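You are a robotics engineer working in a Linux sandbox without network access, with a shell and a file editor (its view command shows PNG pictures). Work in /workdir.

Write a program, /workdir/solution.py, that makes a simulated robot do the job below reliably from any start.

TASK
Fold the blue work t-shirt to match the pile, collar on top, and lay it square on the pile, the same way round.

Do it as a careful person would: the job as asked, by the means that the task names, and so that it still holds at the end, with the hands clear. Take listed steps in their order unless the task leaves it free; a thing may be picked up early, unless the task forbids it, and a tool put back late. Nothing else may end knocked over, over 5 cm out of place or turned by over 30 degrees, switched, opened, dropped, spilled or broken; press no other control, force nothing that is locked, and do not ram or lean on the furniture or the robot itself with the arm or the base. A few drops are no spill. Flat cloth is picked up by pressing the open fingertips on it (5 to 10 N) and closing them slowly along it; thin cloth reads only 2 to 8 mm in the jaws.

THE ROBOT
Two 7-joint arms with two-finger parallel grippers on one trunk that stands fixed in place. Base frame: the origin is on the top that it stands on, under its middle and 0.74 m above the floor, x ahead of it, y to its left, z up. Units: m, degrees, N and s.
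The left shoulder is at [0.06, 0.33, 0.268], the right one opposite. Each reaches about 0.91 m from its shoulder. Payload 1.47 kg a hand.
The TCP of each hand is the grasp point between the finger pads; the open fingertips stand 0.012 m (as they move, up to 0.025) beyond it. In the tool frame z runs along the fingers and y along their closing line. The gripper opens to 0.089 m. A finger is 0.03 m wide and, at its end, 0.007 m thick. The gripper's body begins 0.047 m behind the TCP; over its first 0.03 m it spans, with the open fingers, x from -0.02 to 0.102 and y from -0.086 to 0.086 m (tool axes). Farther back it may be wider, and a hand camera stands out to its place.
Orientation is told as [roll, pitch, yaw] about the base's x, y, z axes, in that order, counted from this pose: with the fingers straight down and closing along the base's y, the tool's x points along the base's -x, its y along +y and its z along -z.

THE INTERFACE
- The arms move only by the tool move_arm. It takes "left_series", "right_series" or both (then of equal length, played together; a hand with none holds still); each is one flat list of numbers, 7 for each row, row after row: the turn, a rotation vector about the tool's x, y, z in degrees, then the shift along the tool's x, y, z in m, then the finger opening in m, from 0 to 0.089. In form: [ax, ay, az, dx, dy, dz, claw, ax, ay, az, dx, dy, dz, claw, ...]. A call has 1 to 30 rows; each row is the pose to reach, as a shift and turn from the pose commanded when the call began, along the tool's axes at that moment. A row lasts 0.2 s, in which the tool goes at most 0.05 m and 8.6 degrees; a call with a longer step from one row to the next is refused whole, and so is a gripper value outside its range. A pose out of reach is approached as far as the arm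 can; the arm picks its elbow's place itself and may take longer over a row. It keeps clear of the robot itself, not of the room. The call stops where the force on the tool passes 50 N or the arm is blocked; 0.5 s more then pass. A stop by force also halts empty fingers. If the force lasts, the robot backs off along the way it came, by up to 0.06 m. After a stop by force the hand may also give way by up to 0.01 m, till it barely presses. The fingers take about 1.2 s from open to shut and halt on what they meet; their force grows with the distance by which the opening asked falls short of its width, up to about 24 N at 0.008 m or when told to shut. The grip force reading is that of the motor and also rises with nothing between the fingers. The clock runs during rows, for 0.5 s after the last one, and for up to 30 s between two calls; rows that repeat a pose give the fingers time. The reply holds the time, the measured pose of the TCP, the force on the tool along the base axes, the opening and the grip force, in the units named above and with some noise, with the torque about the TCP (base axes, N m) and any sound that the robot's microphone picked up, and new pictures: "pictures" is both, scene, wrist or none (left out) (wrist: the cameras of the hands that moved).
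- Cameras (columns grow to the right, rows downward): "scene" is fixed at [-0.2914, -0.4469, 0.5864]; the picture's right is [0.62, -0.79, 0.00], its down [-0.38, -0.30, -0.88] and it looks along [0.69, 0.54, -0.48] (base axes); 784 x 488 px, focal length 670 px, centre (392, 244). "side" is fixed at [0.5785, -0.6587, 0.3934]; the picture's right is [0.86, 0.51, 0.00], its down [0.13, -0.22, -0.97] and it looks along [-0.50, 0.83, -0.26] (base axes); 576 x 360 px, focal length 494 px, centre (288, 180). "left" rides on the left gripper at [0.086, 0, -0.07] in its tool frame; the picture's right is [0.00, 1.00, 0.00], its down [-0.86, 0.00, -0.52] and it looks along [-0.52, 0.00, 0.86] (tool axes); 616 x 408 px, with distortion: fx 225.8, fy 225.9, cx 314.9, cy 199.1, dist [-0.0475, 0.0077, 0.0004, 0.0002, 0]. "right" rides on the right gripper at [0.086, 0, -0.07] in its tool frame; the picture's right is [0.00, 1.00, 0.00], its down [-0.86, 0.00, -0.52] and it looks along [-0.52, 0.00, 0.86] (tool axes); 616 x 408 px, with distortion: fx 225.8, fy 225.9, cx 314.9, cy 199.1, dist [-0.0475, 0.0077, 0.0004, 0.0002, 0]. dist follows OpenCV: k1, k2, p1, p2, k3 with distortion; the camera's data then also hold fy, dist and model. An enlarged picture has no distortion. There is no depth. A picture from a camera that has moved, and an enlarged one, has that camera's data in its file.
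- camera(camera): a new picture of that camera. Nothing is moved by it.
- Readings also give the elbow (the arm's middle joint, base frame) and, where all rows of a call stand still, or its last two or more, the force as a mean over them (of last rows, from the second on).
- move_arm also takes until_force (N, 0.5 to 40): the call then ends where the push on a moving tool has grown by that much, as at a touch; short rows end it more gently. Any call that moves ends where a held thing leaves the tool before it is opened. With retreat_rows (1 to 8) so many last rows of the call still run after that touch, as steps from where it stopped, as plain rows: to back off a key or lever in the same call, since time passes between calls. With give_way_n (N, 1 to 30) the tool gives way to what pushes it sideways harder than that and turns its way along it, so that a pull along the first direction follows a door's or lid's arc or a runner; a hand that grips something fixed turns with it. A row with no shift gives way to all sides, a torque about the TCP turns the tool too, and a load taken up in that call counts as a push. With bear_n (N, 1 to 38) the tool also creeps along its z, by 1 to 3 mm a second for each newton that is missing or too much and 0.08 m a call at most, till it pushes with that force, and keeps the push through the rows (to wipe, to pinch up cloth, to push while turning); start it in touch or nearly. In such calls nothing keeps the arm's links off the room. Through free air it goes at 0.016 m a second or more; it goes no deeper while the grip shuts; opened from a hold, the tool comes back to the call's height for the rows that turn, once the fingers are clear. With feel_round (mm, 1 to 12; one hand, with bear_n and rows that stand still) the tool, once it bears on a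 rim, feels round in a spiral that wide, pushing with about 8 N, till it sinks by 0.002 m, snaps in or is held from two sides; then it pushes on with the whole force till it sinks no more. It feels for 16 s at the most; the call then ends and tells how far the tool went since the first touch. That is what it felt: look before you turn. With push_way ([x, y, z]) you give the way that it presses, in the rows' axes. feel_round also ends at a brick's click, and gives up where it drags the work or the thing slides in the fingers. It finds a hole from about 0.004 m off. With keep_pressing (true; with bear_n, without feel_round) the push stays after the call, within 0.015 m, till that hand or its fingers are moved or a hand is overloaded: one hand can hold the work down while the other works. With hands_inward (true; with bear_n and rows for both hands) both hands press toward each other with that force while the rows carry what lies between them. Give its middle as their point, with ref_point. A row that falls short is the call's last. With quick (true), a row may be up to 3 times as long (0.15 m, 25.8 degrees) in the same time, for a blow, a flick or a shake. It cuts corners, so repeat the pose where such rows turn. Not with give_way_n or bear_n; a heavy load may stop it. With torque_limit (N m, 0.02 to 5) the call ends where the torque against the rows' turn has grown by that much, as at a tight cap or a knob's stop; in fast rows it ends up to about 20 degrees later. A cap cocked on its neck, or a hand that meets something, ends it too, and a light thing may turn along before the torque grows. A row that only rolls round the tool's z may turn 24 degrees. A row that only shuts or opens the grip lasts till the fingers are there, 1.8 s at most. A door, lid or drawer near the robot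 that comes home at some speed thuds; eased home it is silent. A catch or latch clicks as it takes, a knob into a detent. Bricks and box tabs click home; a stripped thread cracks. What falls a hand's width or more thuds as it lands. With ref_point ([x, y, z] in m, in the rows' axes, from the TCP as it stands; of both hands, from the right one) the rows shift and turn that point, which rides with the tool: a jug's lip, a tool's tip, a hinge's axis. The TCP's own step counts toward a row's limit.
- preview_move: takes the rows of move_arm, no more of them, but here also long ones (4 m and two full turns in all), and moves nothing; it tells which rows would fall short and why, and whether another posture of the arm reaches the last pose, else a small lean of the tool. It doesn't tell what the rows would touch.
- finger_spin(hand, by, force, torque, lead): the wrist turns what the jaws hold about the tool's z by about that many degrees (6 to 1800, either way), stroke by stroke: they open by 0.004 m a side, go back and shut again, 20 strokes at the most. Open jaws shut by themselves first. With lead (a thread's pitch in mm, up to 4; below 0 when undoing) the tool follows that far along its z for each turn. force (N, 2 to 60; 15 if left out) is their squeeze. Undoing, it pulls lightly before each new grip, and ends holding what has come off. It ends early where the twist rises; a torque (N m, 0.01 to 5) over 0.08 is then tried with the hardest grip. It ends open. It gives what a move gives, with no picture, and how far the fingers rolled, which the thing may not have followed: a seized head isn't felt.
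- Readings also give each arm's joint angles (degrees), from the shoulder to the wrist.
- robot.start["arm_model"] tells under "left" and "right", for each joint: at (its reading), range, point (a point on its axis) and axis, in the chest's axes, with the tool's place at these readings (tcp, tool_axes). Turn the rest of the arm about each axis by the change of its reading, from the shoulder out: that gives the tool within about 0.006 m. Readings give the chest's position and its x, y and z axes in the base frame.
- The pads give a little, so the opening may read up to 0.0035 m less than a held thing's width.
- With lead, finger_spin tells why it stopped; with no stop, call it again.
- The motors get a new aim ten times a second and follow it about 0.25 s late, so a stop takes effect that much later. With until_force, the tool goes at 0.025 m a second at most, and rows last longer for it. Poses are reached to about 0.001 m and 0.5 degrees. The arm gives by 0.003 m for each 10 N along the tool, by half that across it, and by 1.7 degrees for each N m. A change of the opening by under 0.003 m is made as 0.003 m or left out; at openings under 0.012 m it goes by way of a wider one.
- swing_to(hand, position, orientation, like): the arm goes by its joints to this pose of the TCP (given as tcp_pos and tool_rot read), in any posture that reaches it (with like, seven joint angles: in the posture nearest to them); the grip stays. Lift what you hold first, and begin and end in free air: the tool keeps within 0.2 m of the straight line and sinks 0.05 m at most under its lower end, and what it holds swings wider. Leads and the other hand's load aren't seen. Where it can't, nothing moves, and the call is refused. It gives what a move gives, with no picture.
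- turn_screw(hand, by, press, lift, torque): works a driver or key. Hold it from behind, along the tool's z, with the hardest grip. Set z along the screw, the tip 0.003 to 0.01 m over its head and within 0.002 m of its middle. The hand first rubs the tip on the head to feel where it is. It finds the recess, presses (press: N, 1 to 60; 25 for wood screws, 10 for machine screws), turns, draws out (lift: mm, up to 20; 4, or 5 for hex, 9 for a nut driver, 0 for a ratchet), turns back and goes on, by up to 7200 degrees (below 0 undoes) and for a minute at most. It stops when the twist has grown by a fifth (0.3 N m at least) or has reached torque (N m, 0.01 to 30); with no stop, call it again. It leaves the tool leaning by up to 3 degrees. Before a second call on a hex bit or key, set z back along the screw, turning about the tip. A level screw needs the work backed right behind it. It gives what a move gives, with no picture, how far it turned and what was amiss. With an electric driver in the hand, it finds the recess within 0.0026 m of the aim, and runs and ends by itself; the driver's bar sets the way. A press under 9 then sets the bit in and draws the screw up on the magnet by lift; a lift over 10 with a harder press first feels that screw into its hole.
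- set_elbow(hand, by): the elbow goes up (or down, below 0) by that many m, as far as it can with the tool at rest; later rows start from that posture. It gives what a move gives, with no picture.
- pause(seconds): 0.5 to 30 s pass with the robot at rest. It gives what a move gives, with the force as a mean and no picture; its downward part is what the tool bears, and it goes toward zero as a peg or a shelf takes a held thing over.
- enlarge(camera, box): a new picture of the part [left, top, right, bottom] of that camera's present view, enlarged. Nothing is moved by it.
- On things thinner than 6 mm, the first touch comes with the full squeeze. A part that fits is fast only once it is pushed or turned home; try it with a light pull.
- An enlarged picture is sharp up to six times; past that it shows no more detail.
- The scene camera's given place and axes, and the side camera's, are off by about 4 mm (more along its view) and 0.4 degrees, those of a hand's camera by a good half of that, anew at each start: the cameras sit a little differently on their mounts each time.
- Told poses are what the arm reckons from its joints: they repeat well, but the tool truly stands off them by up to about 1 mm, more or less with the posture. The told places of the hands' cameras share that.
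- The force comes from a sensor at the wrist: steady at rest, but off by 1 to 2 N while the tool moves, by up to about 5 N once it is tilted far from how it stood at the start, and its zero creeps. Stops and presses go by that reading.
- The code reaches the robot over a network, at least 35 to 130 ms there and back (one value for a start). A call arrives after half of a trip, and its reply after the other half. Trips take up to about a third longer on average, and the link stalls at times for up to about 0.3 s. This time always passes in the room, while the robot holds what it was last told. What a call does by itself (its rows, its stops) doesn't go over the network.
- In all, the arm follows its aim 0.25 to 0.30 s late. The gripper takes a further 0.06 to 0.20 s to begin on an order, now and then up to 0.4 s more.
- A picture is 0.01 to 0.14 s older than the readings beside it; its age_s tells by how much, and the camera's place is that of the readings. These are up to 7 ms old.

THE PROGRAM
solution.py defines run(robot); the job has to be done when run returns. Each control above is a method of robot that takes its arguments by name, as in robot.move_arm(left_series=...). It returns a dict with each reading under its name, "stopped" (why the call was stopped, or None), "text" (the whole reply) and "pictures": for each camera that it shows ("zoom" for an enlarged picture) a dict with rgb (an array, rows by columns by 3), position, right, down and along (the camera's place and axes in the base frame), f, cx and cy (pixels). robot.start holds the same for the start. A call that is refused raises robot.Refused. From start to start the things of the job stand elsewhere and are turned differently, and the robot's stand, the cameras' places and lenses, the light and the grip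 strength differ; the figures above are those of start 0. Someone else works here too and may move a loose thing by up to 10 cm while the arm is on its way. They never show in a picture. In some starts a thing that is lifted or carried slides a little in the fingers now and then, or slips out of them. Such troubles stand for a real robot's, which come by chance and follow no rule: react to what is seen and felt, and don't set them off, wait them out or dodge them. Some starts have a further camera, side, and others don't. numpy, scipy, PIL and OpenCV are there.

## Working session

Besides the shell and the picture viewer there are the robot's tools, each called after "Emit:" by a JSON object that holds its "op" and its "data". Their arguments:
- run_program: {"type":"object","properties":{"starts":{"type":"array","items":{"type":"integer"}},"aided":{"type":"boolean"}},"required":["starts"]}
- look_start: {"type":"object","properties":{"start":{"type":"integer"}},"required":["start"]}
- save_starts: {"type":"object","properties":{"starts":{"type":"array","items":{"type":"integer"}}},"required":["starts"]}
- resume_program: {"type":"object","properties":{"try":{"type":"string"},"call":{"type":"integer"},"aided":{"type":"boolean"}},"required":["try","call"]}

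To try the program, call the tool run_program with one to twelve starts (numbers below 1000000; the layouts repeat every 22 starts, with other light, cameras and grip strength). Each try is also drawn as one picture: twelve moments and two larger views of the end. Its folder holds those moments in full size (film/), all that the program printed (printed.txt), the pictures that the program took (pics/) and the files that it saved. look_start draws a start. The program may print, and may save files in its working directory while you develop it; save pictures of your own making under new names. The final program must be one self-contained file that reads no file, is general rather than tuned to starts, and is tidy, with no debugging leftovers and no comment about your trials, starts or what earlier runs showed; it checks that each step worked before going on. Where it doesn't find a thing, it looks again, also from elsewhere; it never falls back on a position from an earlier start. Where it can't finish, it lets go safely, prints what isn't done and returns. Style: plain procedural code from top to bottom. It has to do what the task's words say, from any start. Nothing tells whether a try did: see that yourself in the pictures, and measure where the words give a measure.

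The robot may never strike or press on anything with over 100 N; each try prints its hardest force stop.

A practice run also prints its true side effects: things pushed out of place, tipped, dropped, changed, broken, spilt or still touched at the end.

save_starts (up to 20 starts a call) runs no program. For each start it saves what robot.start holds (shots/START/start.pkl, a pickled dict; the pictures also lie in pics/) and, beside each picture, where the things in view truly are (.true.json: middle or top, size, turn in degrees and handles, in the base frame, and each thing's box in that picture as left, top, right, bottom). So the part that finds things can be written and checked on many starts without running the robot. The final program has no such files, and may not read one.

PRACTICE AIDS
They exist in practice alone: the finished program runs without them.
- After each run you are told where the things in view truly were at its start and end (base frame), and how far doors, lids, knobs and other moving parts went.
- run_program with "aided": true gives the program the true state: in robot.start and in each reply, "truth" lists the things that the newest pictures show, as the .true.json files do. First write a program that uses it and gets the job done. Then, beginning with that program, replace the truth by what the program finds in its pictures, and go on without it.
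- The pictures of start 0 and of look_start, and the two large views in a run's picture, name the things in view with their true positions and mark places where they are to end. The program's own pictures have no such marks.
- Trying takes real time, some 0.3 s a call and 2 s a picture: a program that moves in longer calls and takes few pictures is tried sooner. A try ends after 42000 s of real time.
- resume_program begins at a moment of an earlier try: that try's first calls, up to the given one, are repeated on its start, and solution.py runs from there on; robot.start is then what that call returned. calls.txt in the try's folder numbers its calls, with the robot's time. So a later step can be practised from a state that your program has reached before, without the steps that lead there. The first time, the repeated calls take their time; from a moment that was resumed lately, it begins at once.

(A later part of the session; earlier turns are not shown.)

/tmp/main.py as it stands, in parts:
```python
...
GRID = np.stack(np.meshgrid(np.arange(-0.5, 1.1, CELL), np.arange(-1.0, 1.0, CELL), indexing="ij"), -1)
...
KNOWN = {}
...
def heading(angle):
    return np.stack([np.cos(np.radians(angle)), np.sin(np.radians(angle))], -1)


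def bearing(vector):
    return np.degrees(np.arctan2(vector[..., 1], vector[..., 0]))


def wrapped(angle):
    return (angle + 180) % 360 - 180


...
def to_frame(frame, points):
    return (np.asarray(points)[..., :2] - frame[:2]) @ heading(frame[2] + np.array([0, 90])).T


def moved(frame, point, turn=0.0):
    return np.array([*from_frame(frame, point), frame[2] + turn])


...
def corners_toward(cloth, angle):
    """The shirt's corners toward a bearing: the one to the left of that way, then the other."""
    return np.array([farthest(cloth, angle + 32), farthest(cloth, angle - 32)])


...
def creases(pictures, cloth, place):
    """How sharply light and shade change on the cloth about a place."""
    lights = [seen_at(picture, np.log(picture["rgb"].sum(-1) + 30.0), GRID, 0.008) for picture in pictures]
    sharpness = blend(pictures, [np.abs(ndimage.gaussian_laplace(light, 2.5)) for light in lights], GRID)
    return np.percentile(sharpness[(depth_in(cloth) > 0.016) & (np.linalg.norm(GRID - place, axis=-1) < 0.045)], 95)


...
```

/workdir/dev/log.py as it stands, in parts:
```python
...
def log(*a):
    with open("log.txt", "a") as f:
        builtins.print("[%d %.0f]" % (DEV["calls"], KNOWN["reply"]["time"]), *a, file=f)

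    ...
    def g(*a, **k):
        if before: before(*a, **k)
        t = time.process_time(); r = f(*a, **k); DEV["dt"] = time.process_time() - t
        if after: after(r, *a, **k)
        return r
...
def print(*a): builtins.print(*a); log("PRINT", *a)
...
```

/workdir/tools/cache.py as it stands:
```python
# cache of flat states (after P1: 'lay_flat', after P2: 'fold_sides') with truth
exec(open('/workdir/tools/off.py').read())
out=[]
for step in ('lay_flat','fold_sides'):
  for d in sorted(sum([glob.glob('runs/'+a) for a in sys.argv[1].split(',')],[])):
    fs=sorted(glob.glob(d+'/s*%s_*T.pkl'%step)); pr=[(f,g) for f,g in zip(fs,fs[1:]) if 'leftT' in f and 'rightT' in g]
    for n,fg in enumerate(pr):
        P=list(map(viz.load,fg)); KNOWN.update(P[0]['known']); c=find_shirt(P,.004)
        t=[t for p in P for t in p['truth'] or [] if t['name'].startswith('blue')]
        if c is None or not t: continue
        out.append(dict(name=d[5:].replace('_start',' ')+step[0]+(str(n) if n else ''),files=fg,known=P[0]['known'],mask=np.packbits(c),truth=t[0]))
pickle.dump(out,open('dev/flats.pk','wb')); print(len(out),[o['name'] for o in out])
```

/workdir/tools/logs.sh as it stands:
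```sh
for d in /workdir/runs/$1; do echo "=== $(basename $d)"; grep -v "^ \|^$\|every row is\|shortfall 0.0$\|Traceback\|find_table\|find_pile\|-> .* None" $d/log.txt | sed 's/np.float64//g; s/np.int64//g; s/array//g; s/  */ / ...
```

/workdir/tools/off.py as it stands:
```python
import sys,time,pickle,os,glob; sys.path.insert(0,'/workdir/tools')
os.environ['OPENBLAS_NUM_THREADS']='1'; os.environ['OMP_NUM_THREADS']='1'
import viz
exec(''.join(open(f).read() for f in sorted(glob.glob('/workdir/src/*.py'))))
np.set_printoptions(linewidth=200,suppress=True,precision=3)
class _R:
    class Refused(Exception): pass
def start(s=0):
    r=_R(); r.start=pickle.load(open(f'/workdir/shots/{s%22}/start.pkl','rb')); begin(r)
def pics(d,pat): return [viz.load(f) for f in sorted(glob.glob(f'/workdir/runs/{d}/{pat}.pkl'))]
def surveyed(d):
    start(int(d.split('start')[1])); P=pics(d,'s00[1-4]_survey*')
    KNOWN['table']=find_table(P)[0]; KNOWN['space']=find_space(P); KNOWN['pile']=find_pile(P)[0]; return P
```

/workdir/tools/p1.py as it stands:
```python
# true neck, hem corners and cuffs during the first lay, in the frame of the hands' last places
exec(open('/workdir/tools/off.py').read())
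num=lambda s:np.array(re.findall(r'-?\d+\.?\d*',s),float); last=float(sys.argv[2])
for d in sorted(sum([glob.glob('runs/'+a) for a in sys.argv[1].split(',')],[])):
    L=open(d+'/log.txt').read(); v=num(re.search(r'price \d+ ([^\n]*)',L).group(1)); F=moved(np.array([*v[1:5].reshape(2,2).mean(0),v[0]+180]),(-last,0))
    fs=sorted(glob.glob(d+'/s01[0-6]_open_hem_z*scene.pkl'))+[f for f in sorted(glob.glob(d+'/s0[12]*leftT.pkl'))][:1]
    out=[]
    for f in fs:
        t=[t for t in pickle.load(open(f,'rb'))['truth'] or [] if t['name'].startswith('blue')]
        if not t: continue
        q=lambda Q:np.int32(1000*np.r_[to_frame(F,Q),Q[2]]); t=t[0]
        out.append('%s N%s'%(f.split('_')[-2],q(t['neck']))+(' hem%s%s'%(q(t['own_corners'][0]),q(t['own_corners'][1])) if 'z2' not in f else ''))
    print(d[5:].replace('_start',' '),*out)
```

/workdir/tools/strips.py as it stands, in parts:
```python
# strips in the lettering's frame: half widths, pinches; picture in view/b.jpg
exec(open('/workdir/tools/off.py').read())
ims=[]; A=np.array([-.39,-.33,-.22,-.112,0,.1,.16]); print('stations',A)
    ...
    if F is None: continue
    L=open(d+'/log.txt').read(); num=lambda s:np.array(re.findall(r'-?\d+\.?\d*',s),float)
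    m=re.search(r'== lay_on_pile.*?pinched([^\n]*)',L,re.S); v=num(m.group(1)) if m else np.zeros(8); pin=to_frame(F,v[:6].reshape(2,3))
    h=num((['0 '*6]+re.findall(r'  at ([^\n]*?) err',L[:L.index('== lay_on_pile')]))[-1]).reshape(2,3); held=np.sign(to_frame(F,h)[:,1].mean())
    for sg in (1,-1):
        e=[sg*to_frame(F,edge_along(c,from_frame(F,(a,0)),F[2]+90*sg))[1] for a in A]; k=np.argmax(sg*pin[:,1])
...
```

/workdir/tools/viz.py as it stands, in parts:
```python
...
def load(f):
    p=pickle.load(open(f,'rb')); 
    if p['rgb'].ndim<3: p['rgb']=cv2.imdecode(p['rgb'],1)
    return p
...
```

```bash
cd /workdir; python3 tools/packs.py '029*' 440 1 1; python3 tools/p4.py '029*' | cut -c1-220;  bash tools/logs.sh '029*' xxxx | grep -E 'taut|start|!!.*short|PRINT|pinched|STOP|creases|find_sh' | sed 's/\([0-9]\{4\}\)[0-9]*/\1/g'; python3 tools/tops.py '029*' .003 'flat|sides|pile' 6
```

```text
runs/029_start103 pile [  0.558  -0.352 230.   ] measured off [ 0.001 -0.005] -0.7
   z42_scene      N [198  12  90] C [176  10 269] hem [174  88 107] [169 -45 105]
   z27_scene      N [197  -2  15] C [ 76  -5 144] hem [164  83  67] [161 -79  62]
   check_pile_rig N [167 -10  61] C [-15  -6  74] hem [140  73  70] [122 -97  63]
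   corners [-161  127] [-178 -109] [ 125 -158] [161 125] top 0.104
runs/029_start105 pile [0.251 0.57  5.   ] measured off [-0.001  0.001] -0.7
   z42_scene      N [223  -4 104] C [175  -3 276] hem [157  55 110] [169 -20 127]
   z27_scene      N [192  -2  18] C [ 73  -7 145] hem [151  76  63] [134 -45  61]
   check_pile_lef N [154  -7  61] C [-20 -10  77] hem [123  68  71] [ 92 -47  69]
   corners [-151  133] [-173 -141] [ 151 -145] [146 111] top 0.111
runs/029_start51 pile [0.224 0.579 2.   ] measured off [0.003 0.003] -0.3
   z41_scene      N [204  22  84] C [179  13 271] hem [163  84 120] [167 -15 117]
   z27_scene      N [187  19  18] C [ 81 -10 144] hem [136  41  62] [146 -27  61]
   check_pile_lef N [180  -5  61] C [-8 -8 76] hem [118  44  72] [121 -42  67]
   corners [-149  129] [-158 -132] [ 150 -143] [169 121] top 0.107
runs/029_start88 pile [  0.187  -0.591 178.   ] measured off [-0.002 -0.001] -0.8
   z42_scene      N [152 -14  95] C [170 -15 267] hem [161  21 111] [167 -58 108]
   z27_scene      N [169  -7  60] C [ 73 -18 141] hem [167  31  62] [145 -77  64]
   check_pile_rig N [155 -21  61] C [-16 -17  73] hem [134  38  72] [121 -91  66]
   corners [-182 -119] [ 124 -170] [162 105] [-162  133] top 0.102
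runs/029_start93 pile [  0.547  -0.457 232.   ] measured off [0.    0.002] 0.0
   z41_scene      N [175  28  93] C [154  -5 267] hem [138  48 116] [136 -17 108]
   z27_scene      N [183  21  60] C [ 68  -8 139] hem [131  49  66] [141 -31  68]
   check_pile_rig N [164  -2  61] C [-13  -9  73] hem [124  47  68] [114 -39  70]
   corners [-163  125] [-167 -137] [ 153 -149] [151 130] top 0.098
=== 029_start103
[25 65] pinched [-.057 .174 .009] [ .453 -.106 .003] [6. 3.2]
[28 75] taut .552 -> .651 lean [14. 36.] w [5.2 3.2] dF [.8 .2]
[49 126] pinched [.24 .225 .006] [ .522 -.048 .003] [4. 4.8]
[52 136] taut .391 -> .415 lean [37. 29.] w [3.6 4.8] dF [2.4 2.9]
[63 157] find_shoulder (([ .137, -.141, 221.182]), (.0012))
[63 157] creases .0050
[63 157] find_shoulder (([ .134, -.139, 217.182]), (.0010))
[63 157] creases .0055
[71 203] pinched [ .461 -.008 .004] [ .25 -.203 .005] [4.4 6.4]
[74 212] taut .530 -> .589 lean [12. 14.] w [4.4 6. ] dF [.8 .6]
[100 285] pinched [ .198 -.145 .014] [ .303 -.153 .005] [8.4 6.8]
[103 295] taut .111 -> .131 lean [63. 9.] w [8. 6.4] dF [.7 .7]
=== 029_start105
[25 72] pinched [.306 .322 .004] [ .132 -.225 .008] [4. 5.1]
[28 81] taut .551 -> .651 lean [18. 21.] w [4. 5.1] dF [.4 .8]
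[47 136] pinched [.185 .056 .004] [ .344 -.302 .003] [4. 3.2]
[50 145] taut .390 -> .418 lean [57. 48.] w [2.5 2.9] dF [2.1 2.1]
[61 161] find_shoulder (([ .546, .015, -28.771]), (.0020))
[61 161] creases .0056
[61 161] find_shoulder (([ .56 , .027, -18.771]), (.0020))
[61 161] creases .0167
[69 210] pinched [.288 .264 .004] [.567 .144 .003] [4.7 4.7]
[72 220] taut .529 -> .576 lean [10. 11.] w [4.7 4.7] dF [2.5 2.3]
[98 299] pinched [.459 .105 .007] [.33 .111 .013] [8. 7.6]
[101 311] taut .134 -> .153 lean [ 9. 87.] w [7.2 6.8] dF [2.5 2.4]
=== 029_start51
[25 70] pinched [.197 .326 .008] [ .276 -.227 .004] [3.9 3.9]
[28 78] taut .552 -> .651 lean [18. 20.] w [3.6 3.9] dF [1.8 1.2]
[49 129] pinched [.307 .287 .004] [ .262 -.092 .004] [3.9 2.7]
[52 138] taut .379 -> .407 lean [57. 46.] w [3.9 2.7] dF [2.4 2.1]
[63 156] find_shoulder (([ .588, .084, -12.756]), (.0013))
[63 156] creases .0040
[63 156] find_shoulder (([ .588, .086, -12.756]), (.0014))
[63 156] creases .0044
[71 203] pinched [.571 .209 .003] [.303 .283 .003] [5.1 4.8]
[74 213] taut .526 -> .573 lean [5. 7.] w [4.8 4.5] dF [2.3 2.8]
[100 292] pinched [.293 .068 .006] [.412 .014 .015] [7.2 7.5]
[103 303] taut .135 -> .155 lean [14. 85.] w [6.9 7.2] dF [.5 .7]
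=== 029_start82
[25 66] pinched [.011 .212 .009] [ .263 -.32 .004] [4.5 3.6]
[28 75] taut .549 -> .649 lean [22. 39.] w [4.5 3.6] dF [.5 .4]
[47 123] pinched [.222 .191 .004] [ .524 -.069 .003] [3.9 3.6]
[50 133] taut .384 -> .433 lean [37. 27.] w [3.9 3.6] dF [2.1 3. ]
[61 153] PRINT Setback in fold_sides: forced
[71 192] pinched [.071 .071 .007] [ .384 -.265 .003] [5.9 4.5]
[74 200] taut .459 -> .484 lean [23. 57.] w [5.3 3.9] dF [2.6 2.7]
[93 252] pinched [.168 .14 .007] [ .494 -.059 .003] [3.9 3.9]
[96 261] taut .384 -> .441 lean [38. 27.] w [3.6 3.9] dF [.4 .3]
[107 282] find_shoulder (([ .221, -.113, 231. ]), (.0060))
[107 282] creases .0111
[107 282] find_shoulder (([ .252, -.115, 225. ]), (.0066))
[107 282] creases .0108
=== 029_start88
[25 73] pinched [.108 .216 .008] [ .367 -.305 .003] [5. 4.3]
[28 82] taut .549 -> .649 lean [21. 27.] w [5. 4.] dF [.8 .9]
[49 132] pinched [.378 .074 .003] [ .421 -.318 .003] [4. 4.]
[52 141] taut .390 -> .427 lean [30. 38.] w [4. 4.] dF [2.6 1.9]
[63 162] find_shoulder (([ .113, .048, 173.532]), (.0014))
[63 162] creases .0061
[63 162] find_shoulder (([ .117, .038, 181.532]), (.0028))
[63 162] creases .0156
[71 213] pinched [ .146 -.077 .003] [ .411 -.118 .003] [6.1 4. ]
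[74 221] taut .531 -> .575 lean [9. 3.] w [5. 3.6] dF [2.5 1.9]
[100 303] pinched [ .417 -.134 .013] [ .289 -.134 .007] [6.8 7.9]
[103 316] taut .134 -> .155 lean [52. 10.] w [6.5 6.8] dF [.6 .4]
=== 029_start93
[25 66] pinched [.018 .152 .006] [ .527 -.128 .003] [4.8 3.6]
[28 75] taut .551 -> .651 lean [22. 33.] w [4.8 3.6] dF [.8 .9]
[47 128] pinched [.276 .192 .003] [ .53 -.125 .003] [3.6 4.5]
[50 138] taut .388 -> .433 lean [39. 28.] w [3.6 4.5] dF [2.6 3. ]
[61 158] find_shoulder (([ .196, -.174, 225.356]), (.0014))
[61 158] creases .0054
[61 158] find_shoulder (([ .196, -.179, 227.356]), (.0008))
[61 158] creases .0047
[69 209] pinched [ .317 -.226 .002] [ .508 -.012 .003] [4.5 4.5]
[72 218] taut .529 -> .588 lean [9. 8.] w [4.5 4.5] dF [1.2 1. ]
[98 302] pinched [.409 .052 .013] [ .306 -.02 .006] [6.7 7.6]
[101 313] taut .133 -> .152 lean [86. 12.] w [5.9 6.7] dF [1.1 1.1]
```

View /workdir/view/a.jpg

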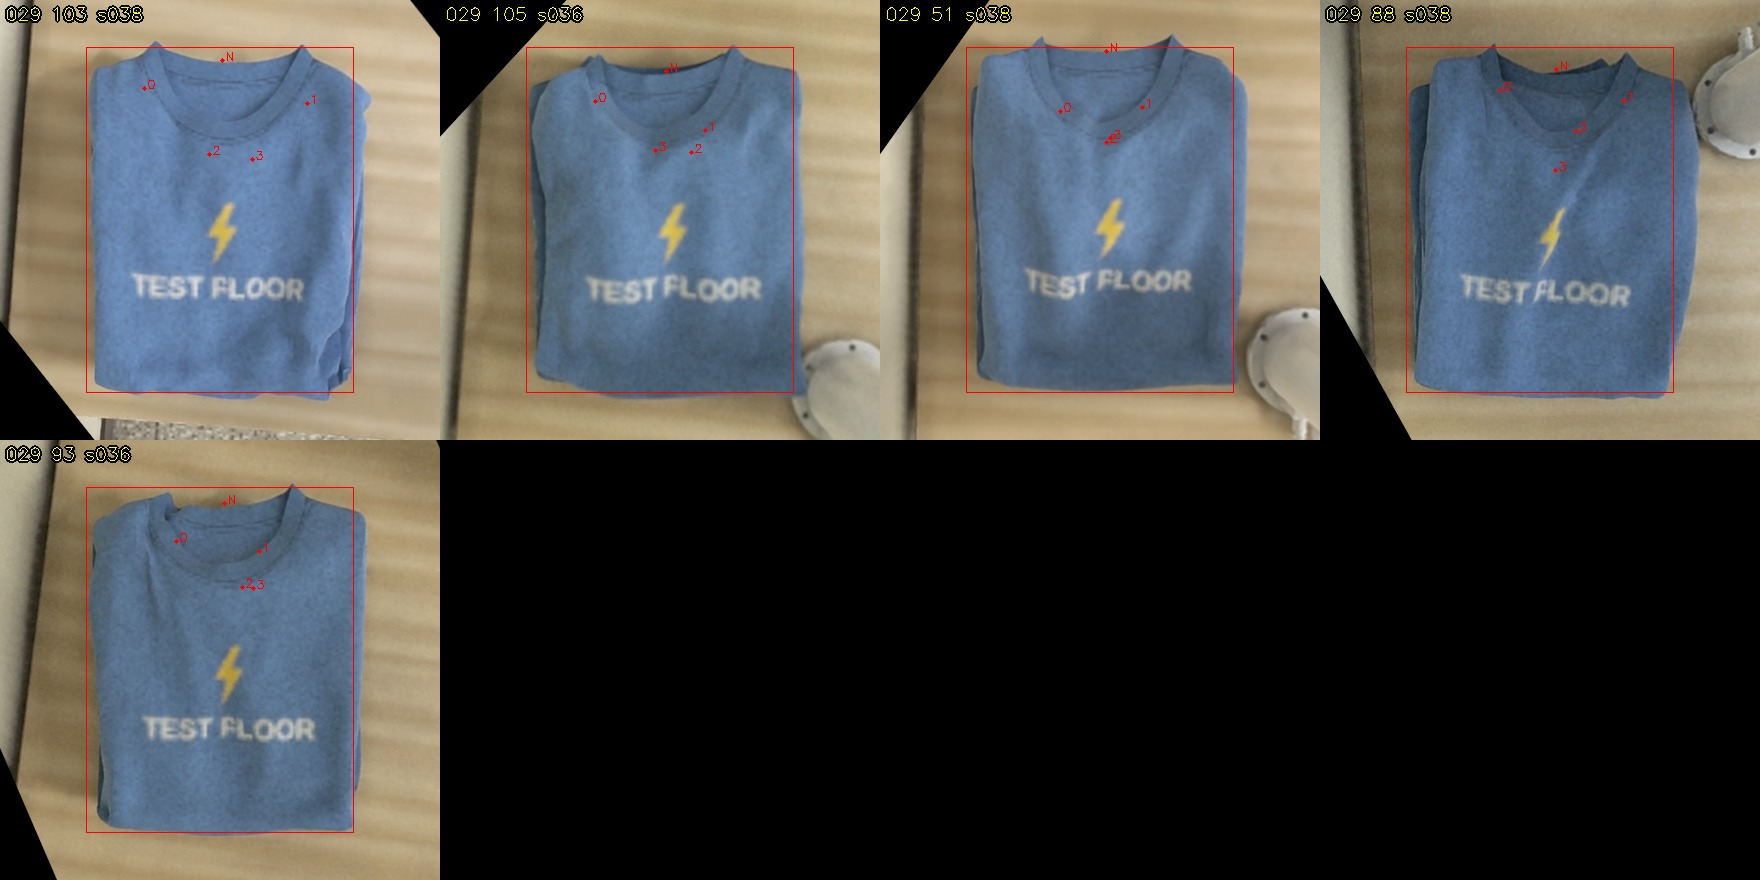

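View /workdir/view/b.jpg

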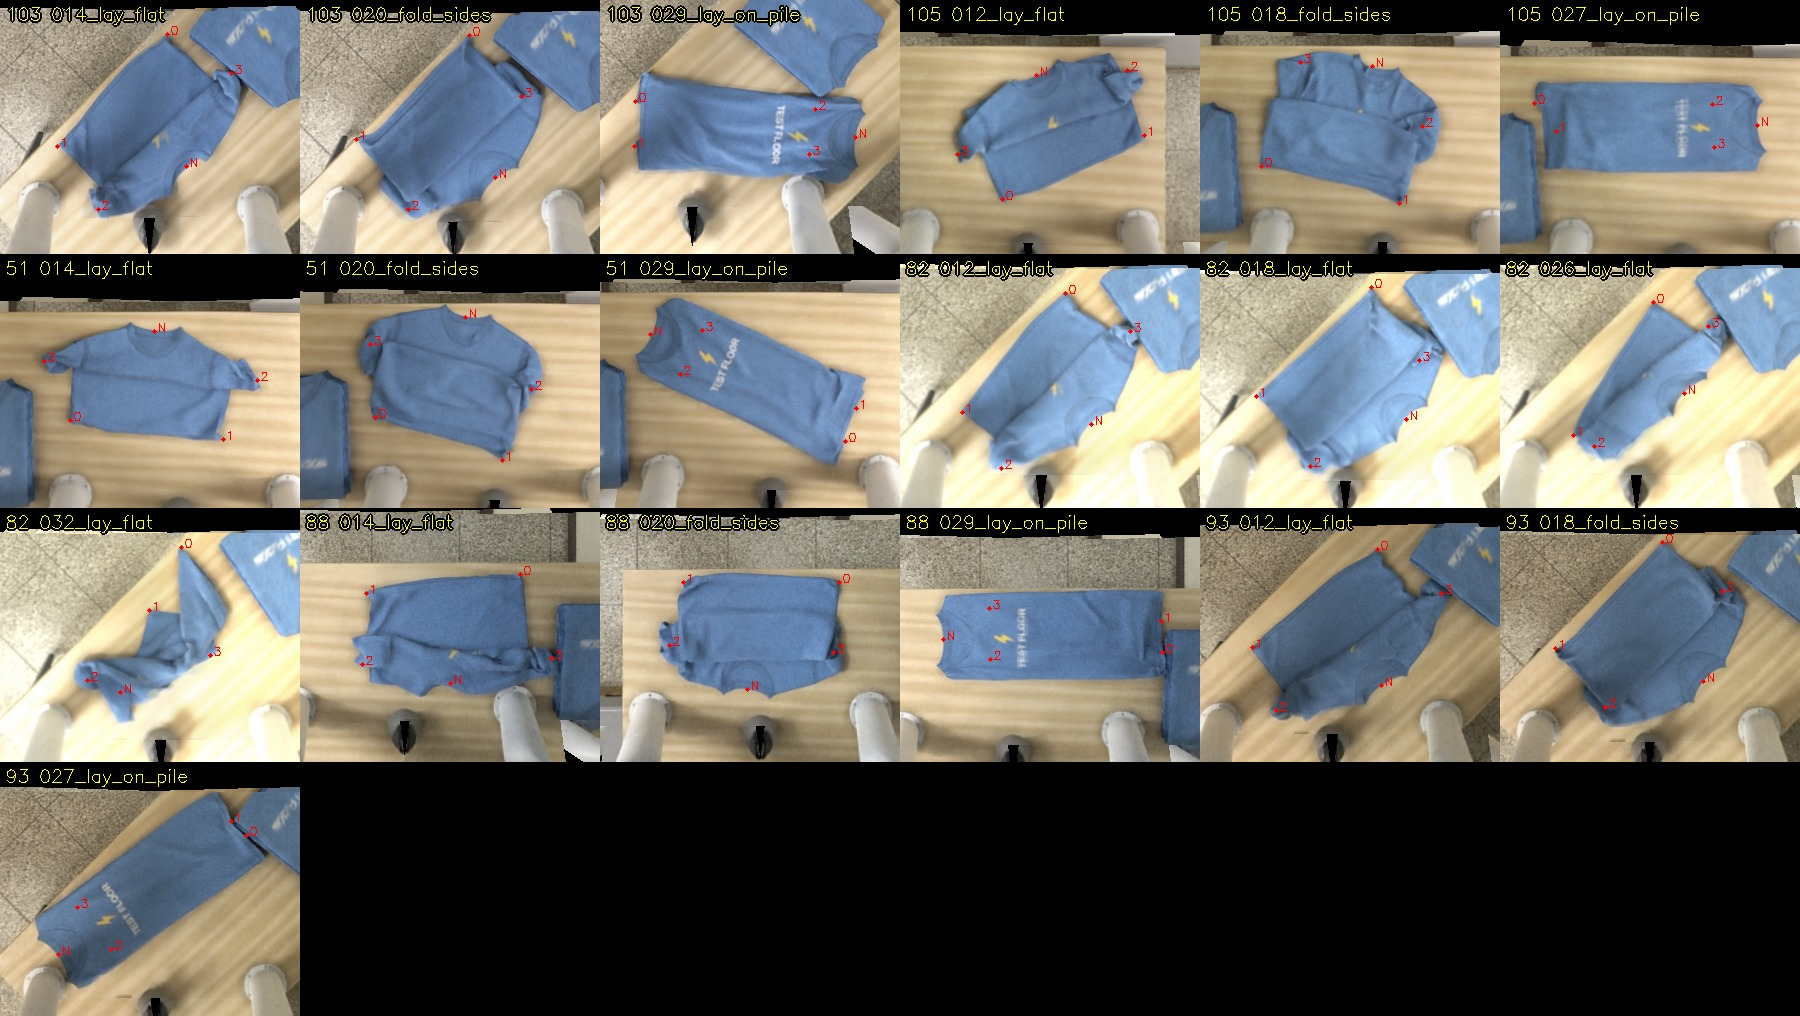

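```bash
cd /workdir
python3 tools/strips.py '029*'; cat > tools/lat.py <<'E'
# sideways places in P4 (mm, + = near side): hands at hang and at the end, height difference, neck and centre
exec(open('/workdir/tools/off.py').read())
num=lambda s:np.array(re.findall(r'-?\d+\.?\d*',s),float)
for d in sorted(sum([glob.glob('runs/'+a) for a in sys.argv[1].split(',')],[])):
    L=open(d+'/log.txt').read()
    if '== check_pile' not in L: continue
    L=L[L.rindex('== lay_on_pile'):L.index('== check_pile')]; fs=sorted(glob.glob(d+'/s*check_pile*'))
    p=pickle.load(open(fs[0],'rb')); F=p['known']['pile']; t=[t for t in p['truth'] if t['name'].startswith('blue')][0]
    a,b=L.split(' taut '); hang=num(re.findall(r'  at ([^\n]*?) err',a)[-1]).reshape(2,3); A=[num(x).reshape(2,3) for x in re.findall(r'  at ([^\n]*?) err',b)]
    o=np.argsort(-to_frame(F,hang)[:,1]); g=lambda h:np.int32(1000*np.c_[to_frame(F,h),h[:,2]][o]).ravel()
    print(d[5:].replace('start',''),'lean',num(re.search(r'lean (\[.*?\])',b).group(1))[o],'hang',g(hang),'z27',g(A[0]),'end',g(A[-2]),'N',np.int32(1000*to_frame(F,t['neck'])),'C',np.int32(1000*to_frame(F,t['centre'])))
E
python3 tools/lat.py '026*,027*,028*,029*'
```

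```text
stations [-0.39  -0.33  -0.22  -0.112  0.     0.1    0.16 ]
029_103 held [135 130 124 122 122 103 124] pinch  57 w 6.8 
       laid [147 141 127 133 126 111 121] pinch  48 w 8.4 
029_105 held [130 132 135 136 133 135 132] pinch  65 w 8.0 
       laid [123 123 130 129 129 128 125] pinch  63 w 7.6 
029_51 held [147 142 133 129 129 129 126] pinch  64 w 7.2 
       laid [127 121 121 123 129 129 128] pinch  66 w 7.5 
029_88 held [114 117 122 123 124 128 126] pinch  52 w 7.9 
       laid [145 144 145 138 137 132 129] pinch  75 w 6.8 
029_93 held [125 129 126 126 125 129 126] pinch  58 w 7.6 
       laid [128 134 132 127 124 121 119] pinch  66 w 6.7 
026_33 lean [13. 77.] hang [179  48 415 180 -41 423] z27 [ 32  56 270  28 -52 278] end [-151   55   84 -151  -54   93] N [171   8] C [-15  -3]
027_40 lean [ 4. 82.] hang [183  44 415 180 -50 421] z27 [ 30  52 270  30 -58 279] end [-152   54   87 -153  -60   95] N [165  -6] C [-17   0]
027_47 lean [ 7. 28.] hang [180  44 418 178 -47 417] z27 [ 31  51 274  31 -56 272] end [-153   50   90 -152  -60   89] N [163   6] C [-20   7]
027_49 lean [ 7. 88.] hang [150  40 413 148 -82 418] z27 [ 28  51 271  32 -79 280] end [-150   48   85 -152  -80   95] N [127 -14] C [-25   9]
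027_54 lean [17. 84.] hang [182  40 417 179 -39 422] z27 [ 31  50 269  29 -51 281] end [-149   49   86 -151  -51   93] N [167 -12] C [-12  -4]
027_59 lean [ 8. 65.] hang [177  47 415 180 -43 424] z27 [ 30  55 270  31 -53 279] end [-152   51   85 -151  -53   94] N [178   5] C [-14  11]
027_68 lean [ 6. 81.] hang [180  45 413 180 -43 422] z27 [ 27  48 269  29 -52 279] end [-154   42   85 -154  -56   96] N [144 -36] C [-31  -7]
028_66 lean [ 8. 59.] hang [162  42 414 162 -65 423] z27 [ 29  50 270  30 -77 280] end [-151   54   85 -150  -76   96] N [150  15] C [-16   1]
028_71 lean [18. 90.] hang [157  39 415 155 -89 420] z27 [ 29  50 270  30 -98 280] end [-151   45   86 -152 -100   94] N [163  -3] C [-16  -8]
028_83 lean [ 7. 83.] hang [159  46 416 167 -81 420] z27 [ 30  50 269  29 -91 279] end [-149   45   86 -142  -96   98] N [162  -6] C [-18 -13]
028_90 lean [ 4. 81.] hang [159  44 413 161 -44 421] z27 [ 31  49 270  29 -55 280] end [-144   46   84 -139  -57   94] N [165 -15] C [-14  -8]
029_103 lean [ 9. 63.] hang [171  57 415 171 -42 423] z27 [ 29  64 270  31 -55 279] end [-151   63   86 -151  -54   94] N [166  -2] C [-15  -1]
029_105 lean [ 9. 87.] hang [172  40 422 170 -81 419] z27 [ 30  57 272  30 -80 278] end [-148   56   85 -143  -82   96] N [155  -6] C [-18 -11]
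029_51 lean [14. 85.] hang [171  51 419 173 -72 418] z27 [ 31  58 270  30 -79 278] end [-145   58   85 -139  -81   97] N [176  -7] C [-11 -10]
029_88 lean [10. 52.] hang [173  51 417 173 -69 423] z27 [ 31  61 270  29 -78 279] end [-151   63   86 -153  -79   96] N [157 -17] C [-14 -15]
029_93 lean [12. 86.] hang [149  33 425 148 -86 413] z27 [ 30  56 272  30 -83 277] end [-151   61   85 -152  -78   95] N [163  -4] C [-13 -11]
```

View /workdir/view/b.jpg

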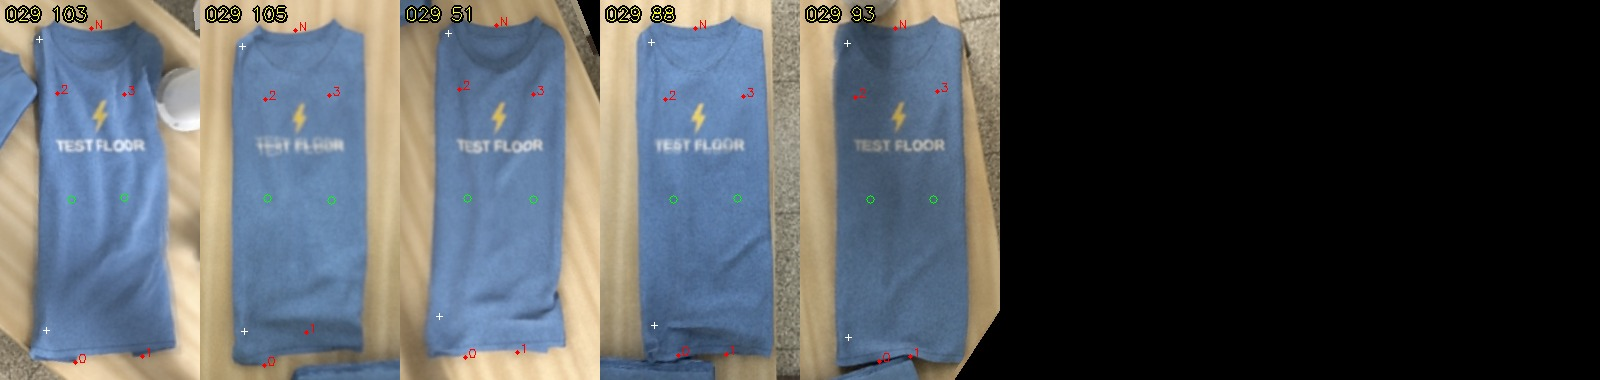

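```bash
cd /workdir && python3 tools/strips.py '025*,027*,028_start66,028_start71,028_start83,028_start90' | cut -c1-70; python3 tools/p1.py '029*' .175; python3 - <<'E'
exec(open('/workdir/tools/off.py').read())
num=lambda s:np.array(re.findall(r'-?\d+\.?\d*',s),float)
d='runs/029_start82'; L=open(d+'/log.txt').read(); L=L[L.index('forced'):]; print(L[:2200])
v=num(re.search(r'price \d+ ([^\n]*)',L).group(1)); F=moved(np.array([*v[1:5].reshape(2,2).mean(0),v[0]+180]),(-.175,0))
for f in sorted(glob.glob(d+'/s*.pkl'))[18:28]:
    t=[t for t in pickle.load(open(f,'rb'))['truth'] or [] if t['name'].startswith('blue')]
    if t: q=lambda Q:np.int32(1000*np.r_[to_frame(F,Q),Q[2]]); print(f[-28:],q(t[0]['neck']),*map(q,t[0]['own_corners']))
E
python3 tools/hangs.py '029_start82' 's0(2[0-9])_open_hem_z' 400 4 .4; python3 tools/tops.py '029_start82' .0015 'flat' 3
```

```text
stations [-0.39  -0.33  -0.22  -0.112  0.     0.1    0.16 ]
025_33 held [119 124 124 125 123 125 125] pinch  78 w 7.7 
       laid [133 135 122 130 126 121 119] pinch  66 w 7.7 
025_35 held [116 117 119 120 120 123 123] pinch  69 w 7.3 
       laid [146 145 137 133 125 121 119] pinch  87 w 8.1 
025_38 held [116 121 121 118 117 118 115] pinch  68 w 7.3 
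       laid [141 143 141 139 133 132 128] pinch  77 w 7.5 
025_43 laid [ 77  97 118 130 134 137 135] pinch  74 w 7.7 
       held [151 145 141 136 127 121 118] pinch  71 w 9.6 
025_44 laid [112 124 127 129 126 123 119] pinch  76 w 7.6 
       held [139 133 130 132 129 132 131] pinch  68 w 8.0 
025_61 laid [141 133 129 130 127 129 125] pinch  78 w 8.1 
       held [130 134 132 129 128 126 122] pinch  75 w 6.0 
027_40 held [127 123 124 126 124 124 125] pinch  46 w 6.8 
       laid [138 125 132 131 125 121 116] pinch  54 w 6.8 
027_47 held [106 106 115 116 119 120 116] pinch  28 w 7.2 
       laid [151 146 142 147 142 133 126] pinch  70 w 7.2 
027_49 held [161 139 129 131 131 131 128] pinch  50 w 7.2 
       laid [128 124 129 123 121 118 116] pinch  82 w 8.0 
027_54 held [126 129 129 126 125 125 123] pinch  45 w 7.1 
       laid [148 138 125 129 124 124 122] pinch  39 w 6.8 
027_59 held [119 120 126 125 117 108 108] pinch  45 w 5.2 
       laid [151 140 126 131 123 116 122] pinch  44 w 6.8 
027_68 laid [143 115 120 121 119 118 110] pinch  51 w 8.4 
       held [114 118 113 114 112 113 117] pinch  38 w 7.6 
028_66 laid [151 149 143 136 135 131 131] pinch  56 w 6.7 
       held [130 126 126 127 126 130 128] pinch  58 w 6.7 
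028_71 laid [142 114 119 121 118 116 116] pinch  50 w 7.5 
       held [131 128 124 120 118 117 120] pinch  84 w 6.3 
028_83 laid [134 123 116 121 120 122 121] pinch  47 w 8.0 
       held [134 135 128 125 122 119 116] pinch  83 w 4.8 THIN
028_90 laid [131 129 130 132 130 128 122] pinch  58 w 8.3 
       held [111 117 117 113 113 118 115] pinch  33 w 7.3 
029 103 z55 N[ 20  -9 425] hem[-56 224  55][ -30 -231   50] z21 N[281  -8  16] flat N[282  -8   2] hem[-38 231   2][ -35 -239    2]
029 105 z55 N[ 22  -6 401] hem[-33 222  51][ -34 -244   66] flat N[285  -5   4] hem[-30 217   2][   4 -248    4]
029 51 z55 N[ 25   0 457] hem[-26 228  51][ -34 -235   43] z21 N[279  -1  32] flat N[278   0   2] hem[-10 227   2][ -26 -235    2]
029 82 z55 N[ 14  -4 401] hem[-63 207  65][ -28 -254   79] flat N[298  -6   2] hem[-35 218   2][   0 -253    2]
029 88 z55 N[  7  -5 409] hem[-61 209  48][ -35 -255   69] z21 N[267   1   7] flat N[269   0   2] hem[-58 211   2][  -1 -250    1]
029 93 z55 N[ 32  -4 428] hem[-69 218  56][ -35 -247   65] flat N[299   0   2] hem[-42 222   2][ -16 -252    2]
forced
[61 153] == open_hem () wall 1039
[63 153]   corners_toward [[ 0.382 -0.288] [ 0.051  0.069]]
[63 153]   just_inside [[ 0.382 -0.265] [ 0.074  0.074]]
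[63 153]  plans 9 16.0s [74, 79, 82, 84] price 32 45.0 [ 0.087  0.109  0.441 -0.245]
[66 181]  at [0.085 0.096 0.124] [ 0.385 -0.263  0.128] err [0.    0.001] dq [1. 1.] w [88.8 88.8] F [0. 0.]
[67 181]   !! preview_move every row is in reach 
[67 181]   shortfall 0.0
[70 184]  at [0.072 0.074 0.009] [ 0.382 -0.265  0.009] err [0.001 0.   ] dq [4. 1.] w [45.6 45.6] F [0. 1.]
[71 192]  pinched [0.071 0.071 0.007] [ 0.384 -0.265  0.003] [5.9 4.5]
[72 194]  at [0.088 0.095 0.121] [ 0.405 -0.242  0.126] err [0.003 0.004] dq [3. 1.] w [5.9 3.9] F [2. 2.]
[73 199]  at [0.255 0.245 0.649] [ 0.584 -0.074  0.646] err [0.001 0.001] dq [1. 1.] w [5.3 3.9] F [1. 1.]
[74 200]   stop stopped in row 7 (left hand): the force on the tool changed 
[74 200]  taut 0.459 -> 0.484 lean [23. 57.] w [5.3 3.9] dF [2.6 2.7]
[77 204]  at [0.078 0.079 0.209] [ 0.4   -0.261  0.21 ] err [0.003 0.002] dq [1. 1.] w [5.3 3.9] F [1. 1.]
[78 206]  at [0.099 0.103 0.08 ] [ 0.427 -0.236  0.08 ] err [0.001 0.001] dq [1. 1.] w [5.3 3.9] F [1. 1.]
[80 209]  at [0.102 0.101 0.176] [ 0.43  -0.234  0.179] err [0.    0.001] dq [0. 1.] w [35.3 35.3] F [0. 1.]
[80 209]    -> open_hem None
[80 209] == lay_flat () wall 1526
[81 213]  at [0.38  0.24  0.525] [ 0.381 -0.241  0.525] err [0.    0.001] dq [1. 0.] w [88.8 88.5] F [0. 0.]
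[85 217]   corners_toward [[ 0.159  0.179] [ 0.533 -0.052]]
[85 217]  plans 4 11.9s [21, 27, 28, 32] price 8 45.0 [ 0.255  0.223  0.555 -0.077]
[88 241]  at [0.167 0.14  0.126] [ 0.496 -0.06   0.13 ] err [0.002 0.002] dq [1. 0.] w [88.8 88.8] F [0. 1.]
[89 241]   !! preview_move every row is in reach 
[89 241]   shortfall 0.0
[92 243]  at [0.168 0.141 0.009] [ 0.493 -0.061  0.008] err [0.001 0.001] dq [0. 1.] w [50.1 49.6] F [3. 0.]
[93 252]  pinched [0.168 0.14  0.007] [ 0.494 -0.059  0.003] [3.9 3.9]
[94 253]  at [0.158 0.137 0.136] [ 0.482 -0.076  0.134] err [0.004 0.007] dq [1. 3.] w [3.6 3.9] F [1. 1.]
[95 257]  at [ 0.036 -0.033  0.695] [ 0.313 -0.296  0.695] err [0.002 0.002] dq [1. 4.] w [3.6 3.9] F [1. 1.]
[96 261]  ta
t82/s019_lay_flat_rightT.pkl [302  38   2] [-51 246   4] [ -64 -228    3] [ 199 -263    1] [204 190  17]
rt82/s020_open_hem_leftT.pkl [302  38   2] [-51 246   4] [ -64 -228    3] [ 199 -263    1] [204 190  17]
t82/s021_open_hem_rightT.pkl [302  38   2] [-51 246   4] [ -64 -228    3] [ 199 -263    1] [204 190  17]
art82/s022_open_hem_left.pkl [302  38   2] [-51 246   4] [ -64 -228    3] [ 199 -263    1] [204 190  17]
rt82/s023_open_hem_right.pkl [302  38   2] [-51 246   4] [ -64 -228    3] [ 199 -263    1] [204 190  17]
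/s024_open_hem_z64_scene.pkl [-13  60 586] [-114  178  101] [ -76 -273  166] [ -54 -246  640] [-87 207 610]
2/s025_open_hem_z64_side.pkl [-12  60 586] [-114  179  101] [ -76 -273  165] [ -54 -246  640] [-85 207 609]
rt82/s026_lay_flat_leftT.pkl [228  54   2] [-31 182   3] [  82 -269    2] [ 149 -248   21] [136 248  19]
t82/s027_lay_flat_rightT.pkl [228  54   2] [-31 182   3] [  82 -269    2] [ 149 -248   21] [136 248  19]
art82/s028_lay_flat_left.pkl [228  54   2] [-31 182   3] [  82 -269    2] [ 149 -248   21] [136 248  19]
```

View /workdir/view/b.jpg

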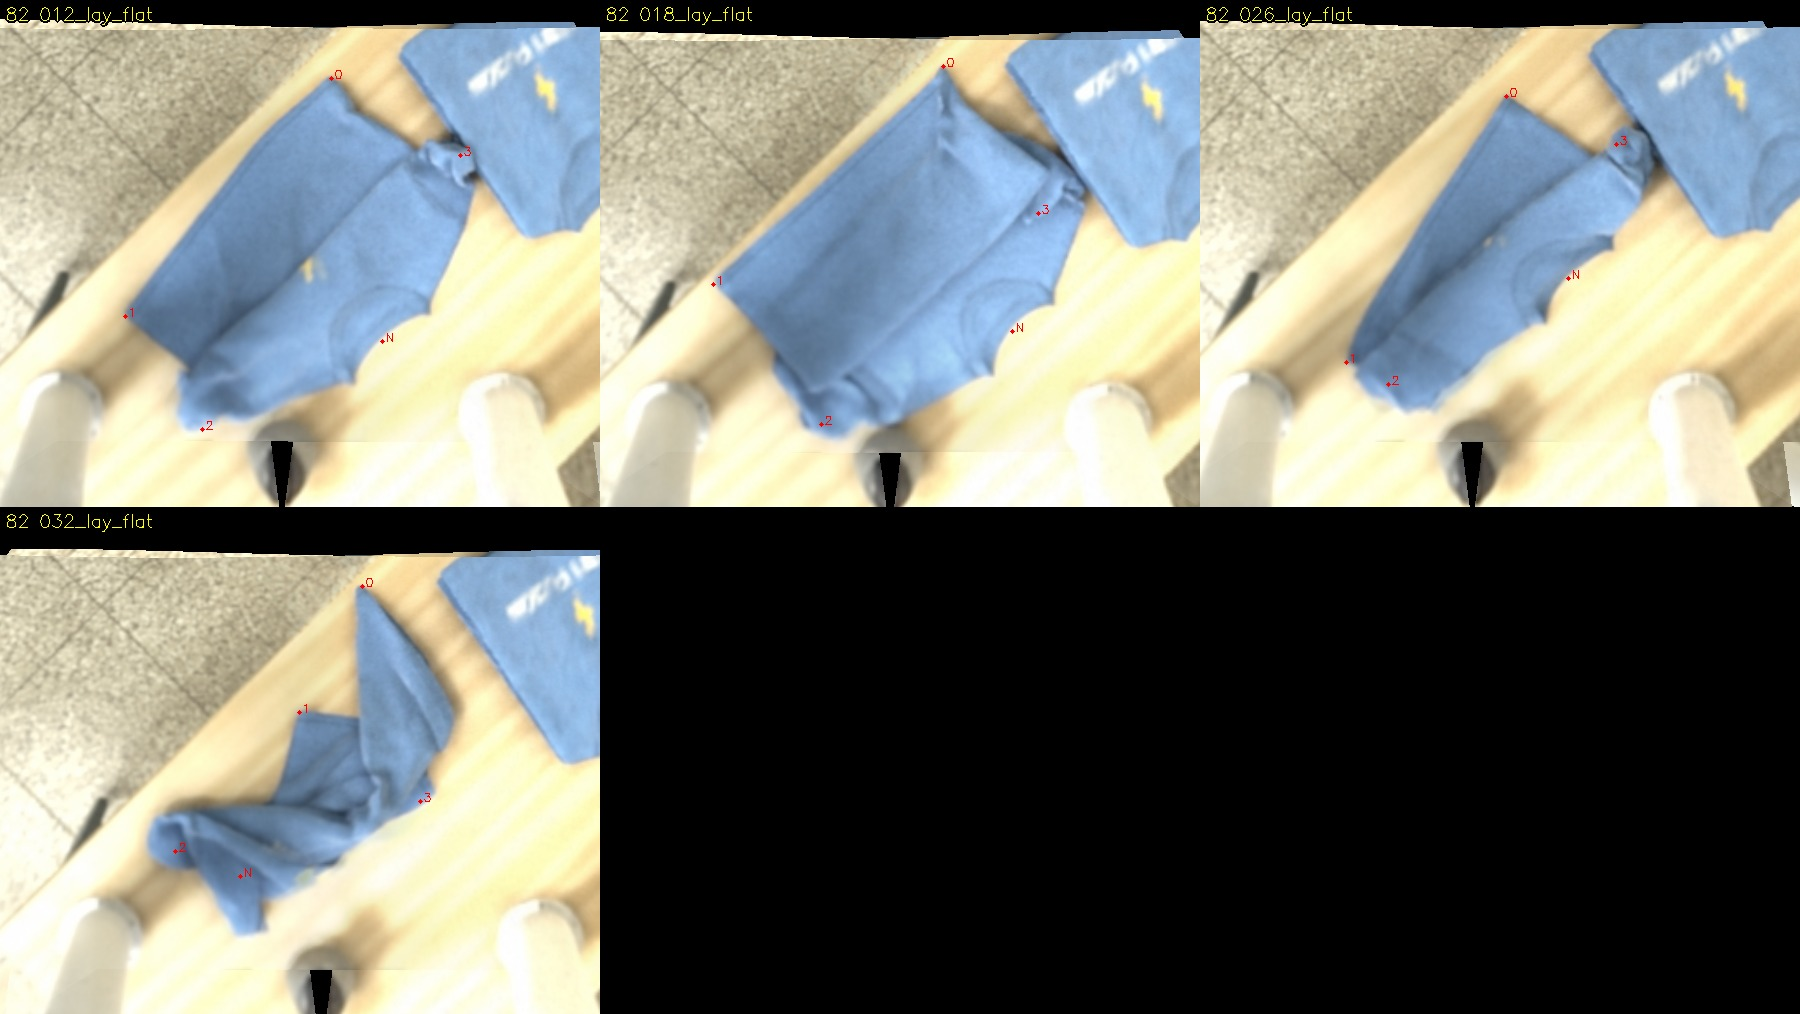

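```bash
cd /workdir && python3 tools/cache.py '022*,023*,024*,025*,027*,028*,029*' >/dev/null; cat > /tmp/hc.py <<'E'
exec(open('/workdir/tools/off.py').read())
for o in pickle.load(open('dev/flats.pk','rb')):
    if not re.search(r'l\d?$',o['name']): continue
    P=list(map(viz.load,o['files'])); KNOWN.update(o['known'])
    c=np.unpackbits(o['mask']).reshape(GRID.shape[:2])>0; t=o['truth']; oc=np.array(t['own_corners']); a=bearing(oc[0]-oc[1])+90
    co=corners_toward(c,a); hem=wrapped(bearing(co[0]-co[1])-90); pts=co-.04*heading(hem+np.array([45,-45]))
    print(o['name'],'w %d'%(1000*np.linalg.norm(co[0]-co[1])),'err',np.int32(1000*np.linalg.norm(co-oc[1::-1,:2],axis=1)),'c',[round(1000*creases(P,c,p)) for p in pts],end=' | ')
E
python3 /tmp/hc.py
```

```text
022 22l w 450 err [12  7] c [11, 6] | 022 25l w 453 err [1 1] c [7, 6] | 022 27l w 449 err [6 3] c [8, 7] | 022 29l w 458 err [6 4] c [5, 7] | 022 50l w 460 err [10  6] c [9, 8] | 022 60l w 454 err [ 4 11] c [21, 6] | 023 23l w 460 err [ 6 12] c [5, 7] | 023 24l w 461 err [9 6] c [5, 11] | 023 30l w 453 err [10  8] c [8, 7] | 023 32l w 465 err [7 6] c [4, 12] | 023 37l w 457 err [3 8] c [10, 25] | 023 39l w 452 err [ 7 13] c [10, 5] | 023 39l1 w 219 err [368 291] c [8, 12] | 023 39l2 w 445 err [9 7] c [14, 26] | 024 23l w 448 err [4 5] c [5, 7] | 024 23l1 w 528 err [263 270] c [29, 11] | 024 23l2 w 381 err [349 359] c [18, 5] | 024 23l3 w 398 err [312 300] c [17, 18] | 024 23l4 w 372 err [ 24 202] c [16, 20] | 024 24l w 463 err [1 4] c [7, 14] | 024 25l w 453 err [5 1] c [7, 6] | 024 29l w 452 err [10  8] c [4, 8] | 024 32l w 463 err [6 5] c [5, 11] | 024 37l w 438 err [9 8] c [8, 6] | 025 33l w 454 err [9 8] c [5, 9] | 025 35l w 463 err [8 9] c [5, 7] | 025 38l w 442 err [12  1] c [5, 6] | 025 43l w 448 err [12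 12] c [11, 6] | 025 44l w 451 err [ 7 10] c [11, 8] | 025 61l w 462 err [7 2] c [7, 5] | 027 40l w 447 err [12  6] c [13, 7] | 027 47l w 456 err [ 2 14] c [6, 7] | 027 47l1 w 453 err [ 3 13] c [6, 11] | 027 49l w 453 err [8 5] c [16, 6] | 027 54l w 454 err [ 7 10] c [4, 11] | 027 59l w 447 err [5 5] c [8, 5] | 027 68l w 457 err [12  8] c [19, 9] | 028 57l w 461 err [5 9] c [7, 10] | 028 57l1 w 232 err [ 8 43] c [11, 34] | 028 57l2 w 293 err [256 237] c [26, 28] | 028 57l3 w 288 err [66  7] c [28, 17] | 028 57l4 w 356 err [111  38] c [43, 33] | 028 66l w 465 err [ 4 10] c [8, 8] | 028 71l w 451 err [3 4] c [9, 7] | 028 81l w 401 err [49  3] c [28, 5] | 028 81l1 w 403 err [32  5] c [28, 16] | 028 81l2 w 398 err [32 10] c [30, 16] | 028 81l3 w 203 err [ 29 111] c [12, 29] | 028 83l w 445 err [8 5] c [8, 7] | 028 90l w 451 err [14  9] c [8, 12] | 029 103l w 449 err [12 10] c [17, 5] | 029 105l w 449 err [15  3] c [15, 5] | 029 51l w 438 err [18  6] c [13, 6] | 029 82l w 455 err [10  6] c [5, 8] | 029 82l1 w 457 err [9 7] c [4, 22] | 029 82l2 w 451 err [9 6] c [11, 6] | 029 82l3 w 495 err [299   5] c [23, 9] | 029 88l w 452 err [8 6] c [15, 6] | 029 93l w 466 err [4 8] c [9, 8] | 
```

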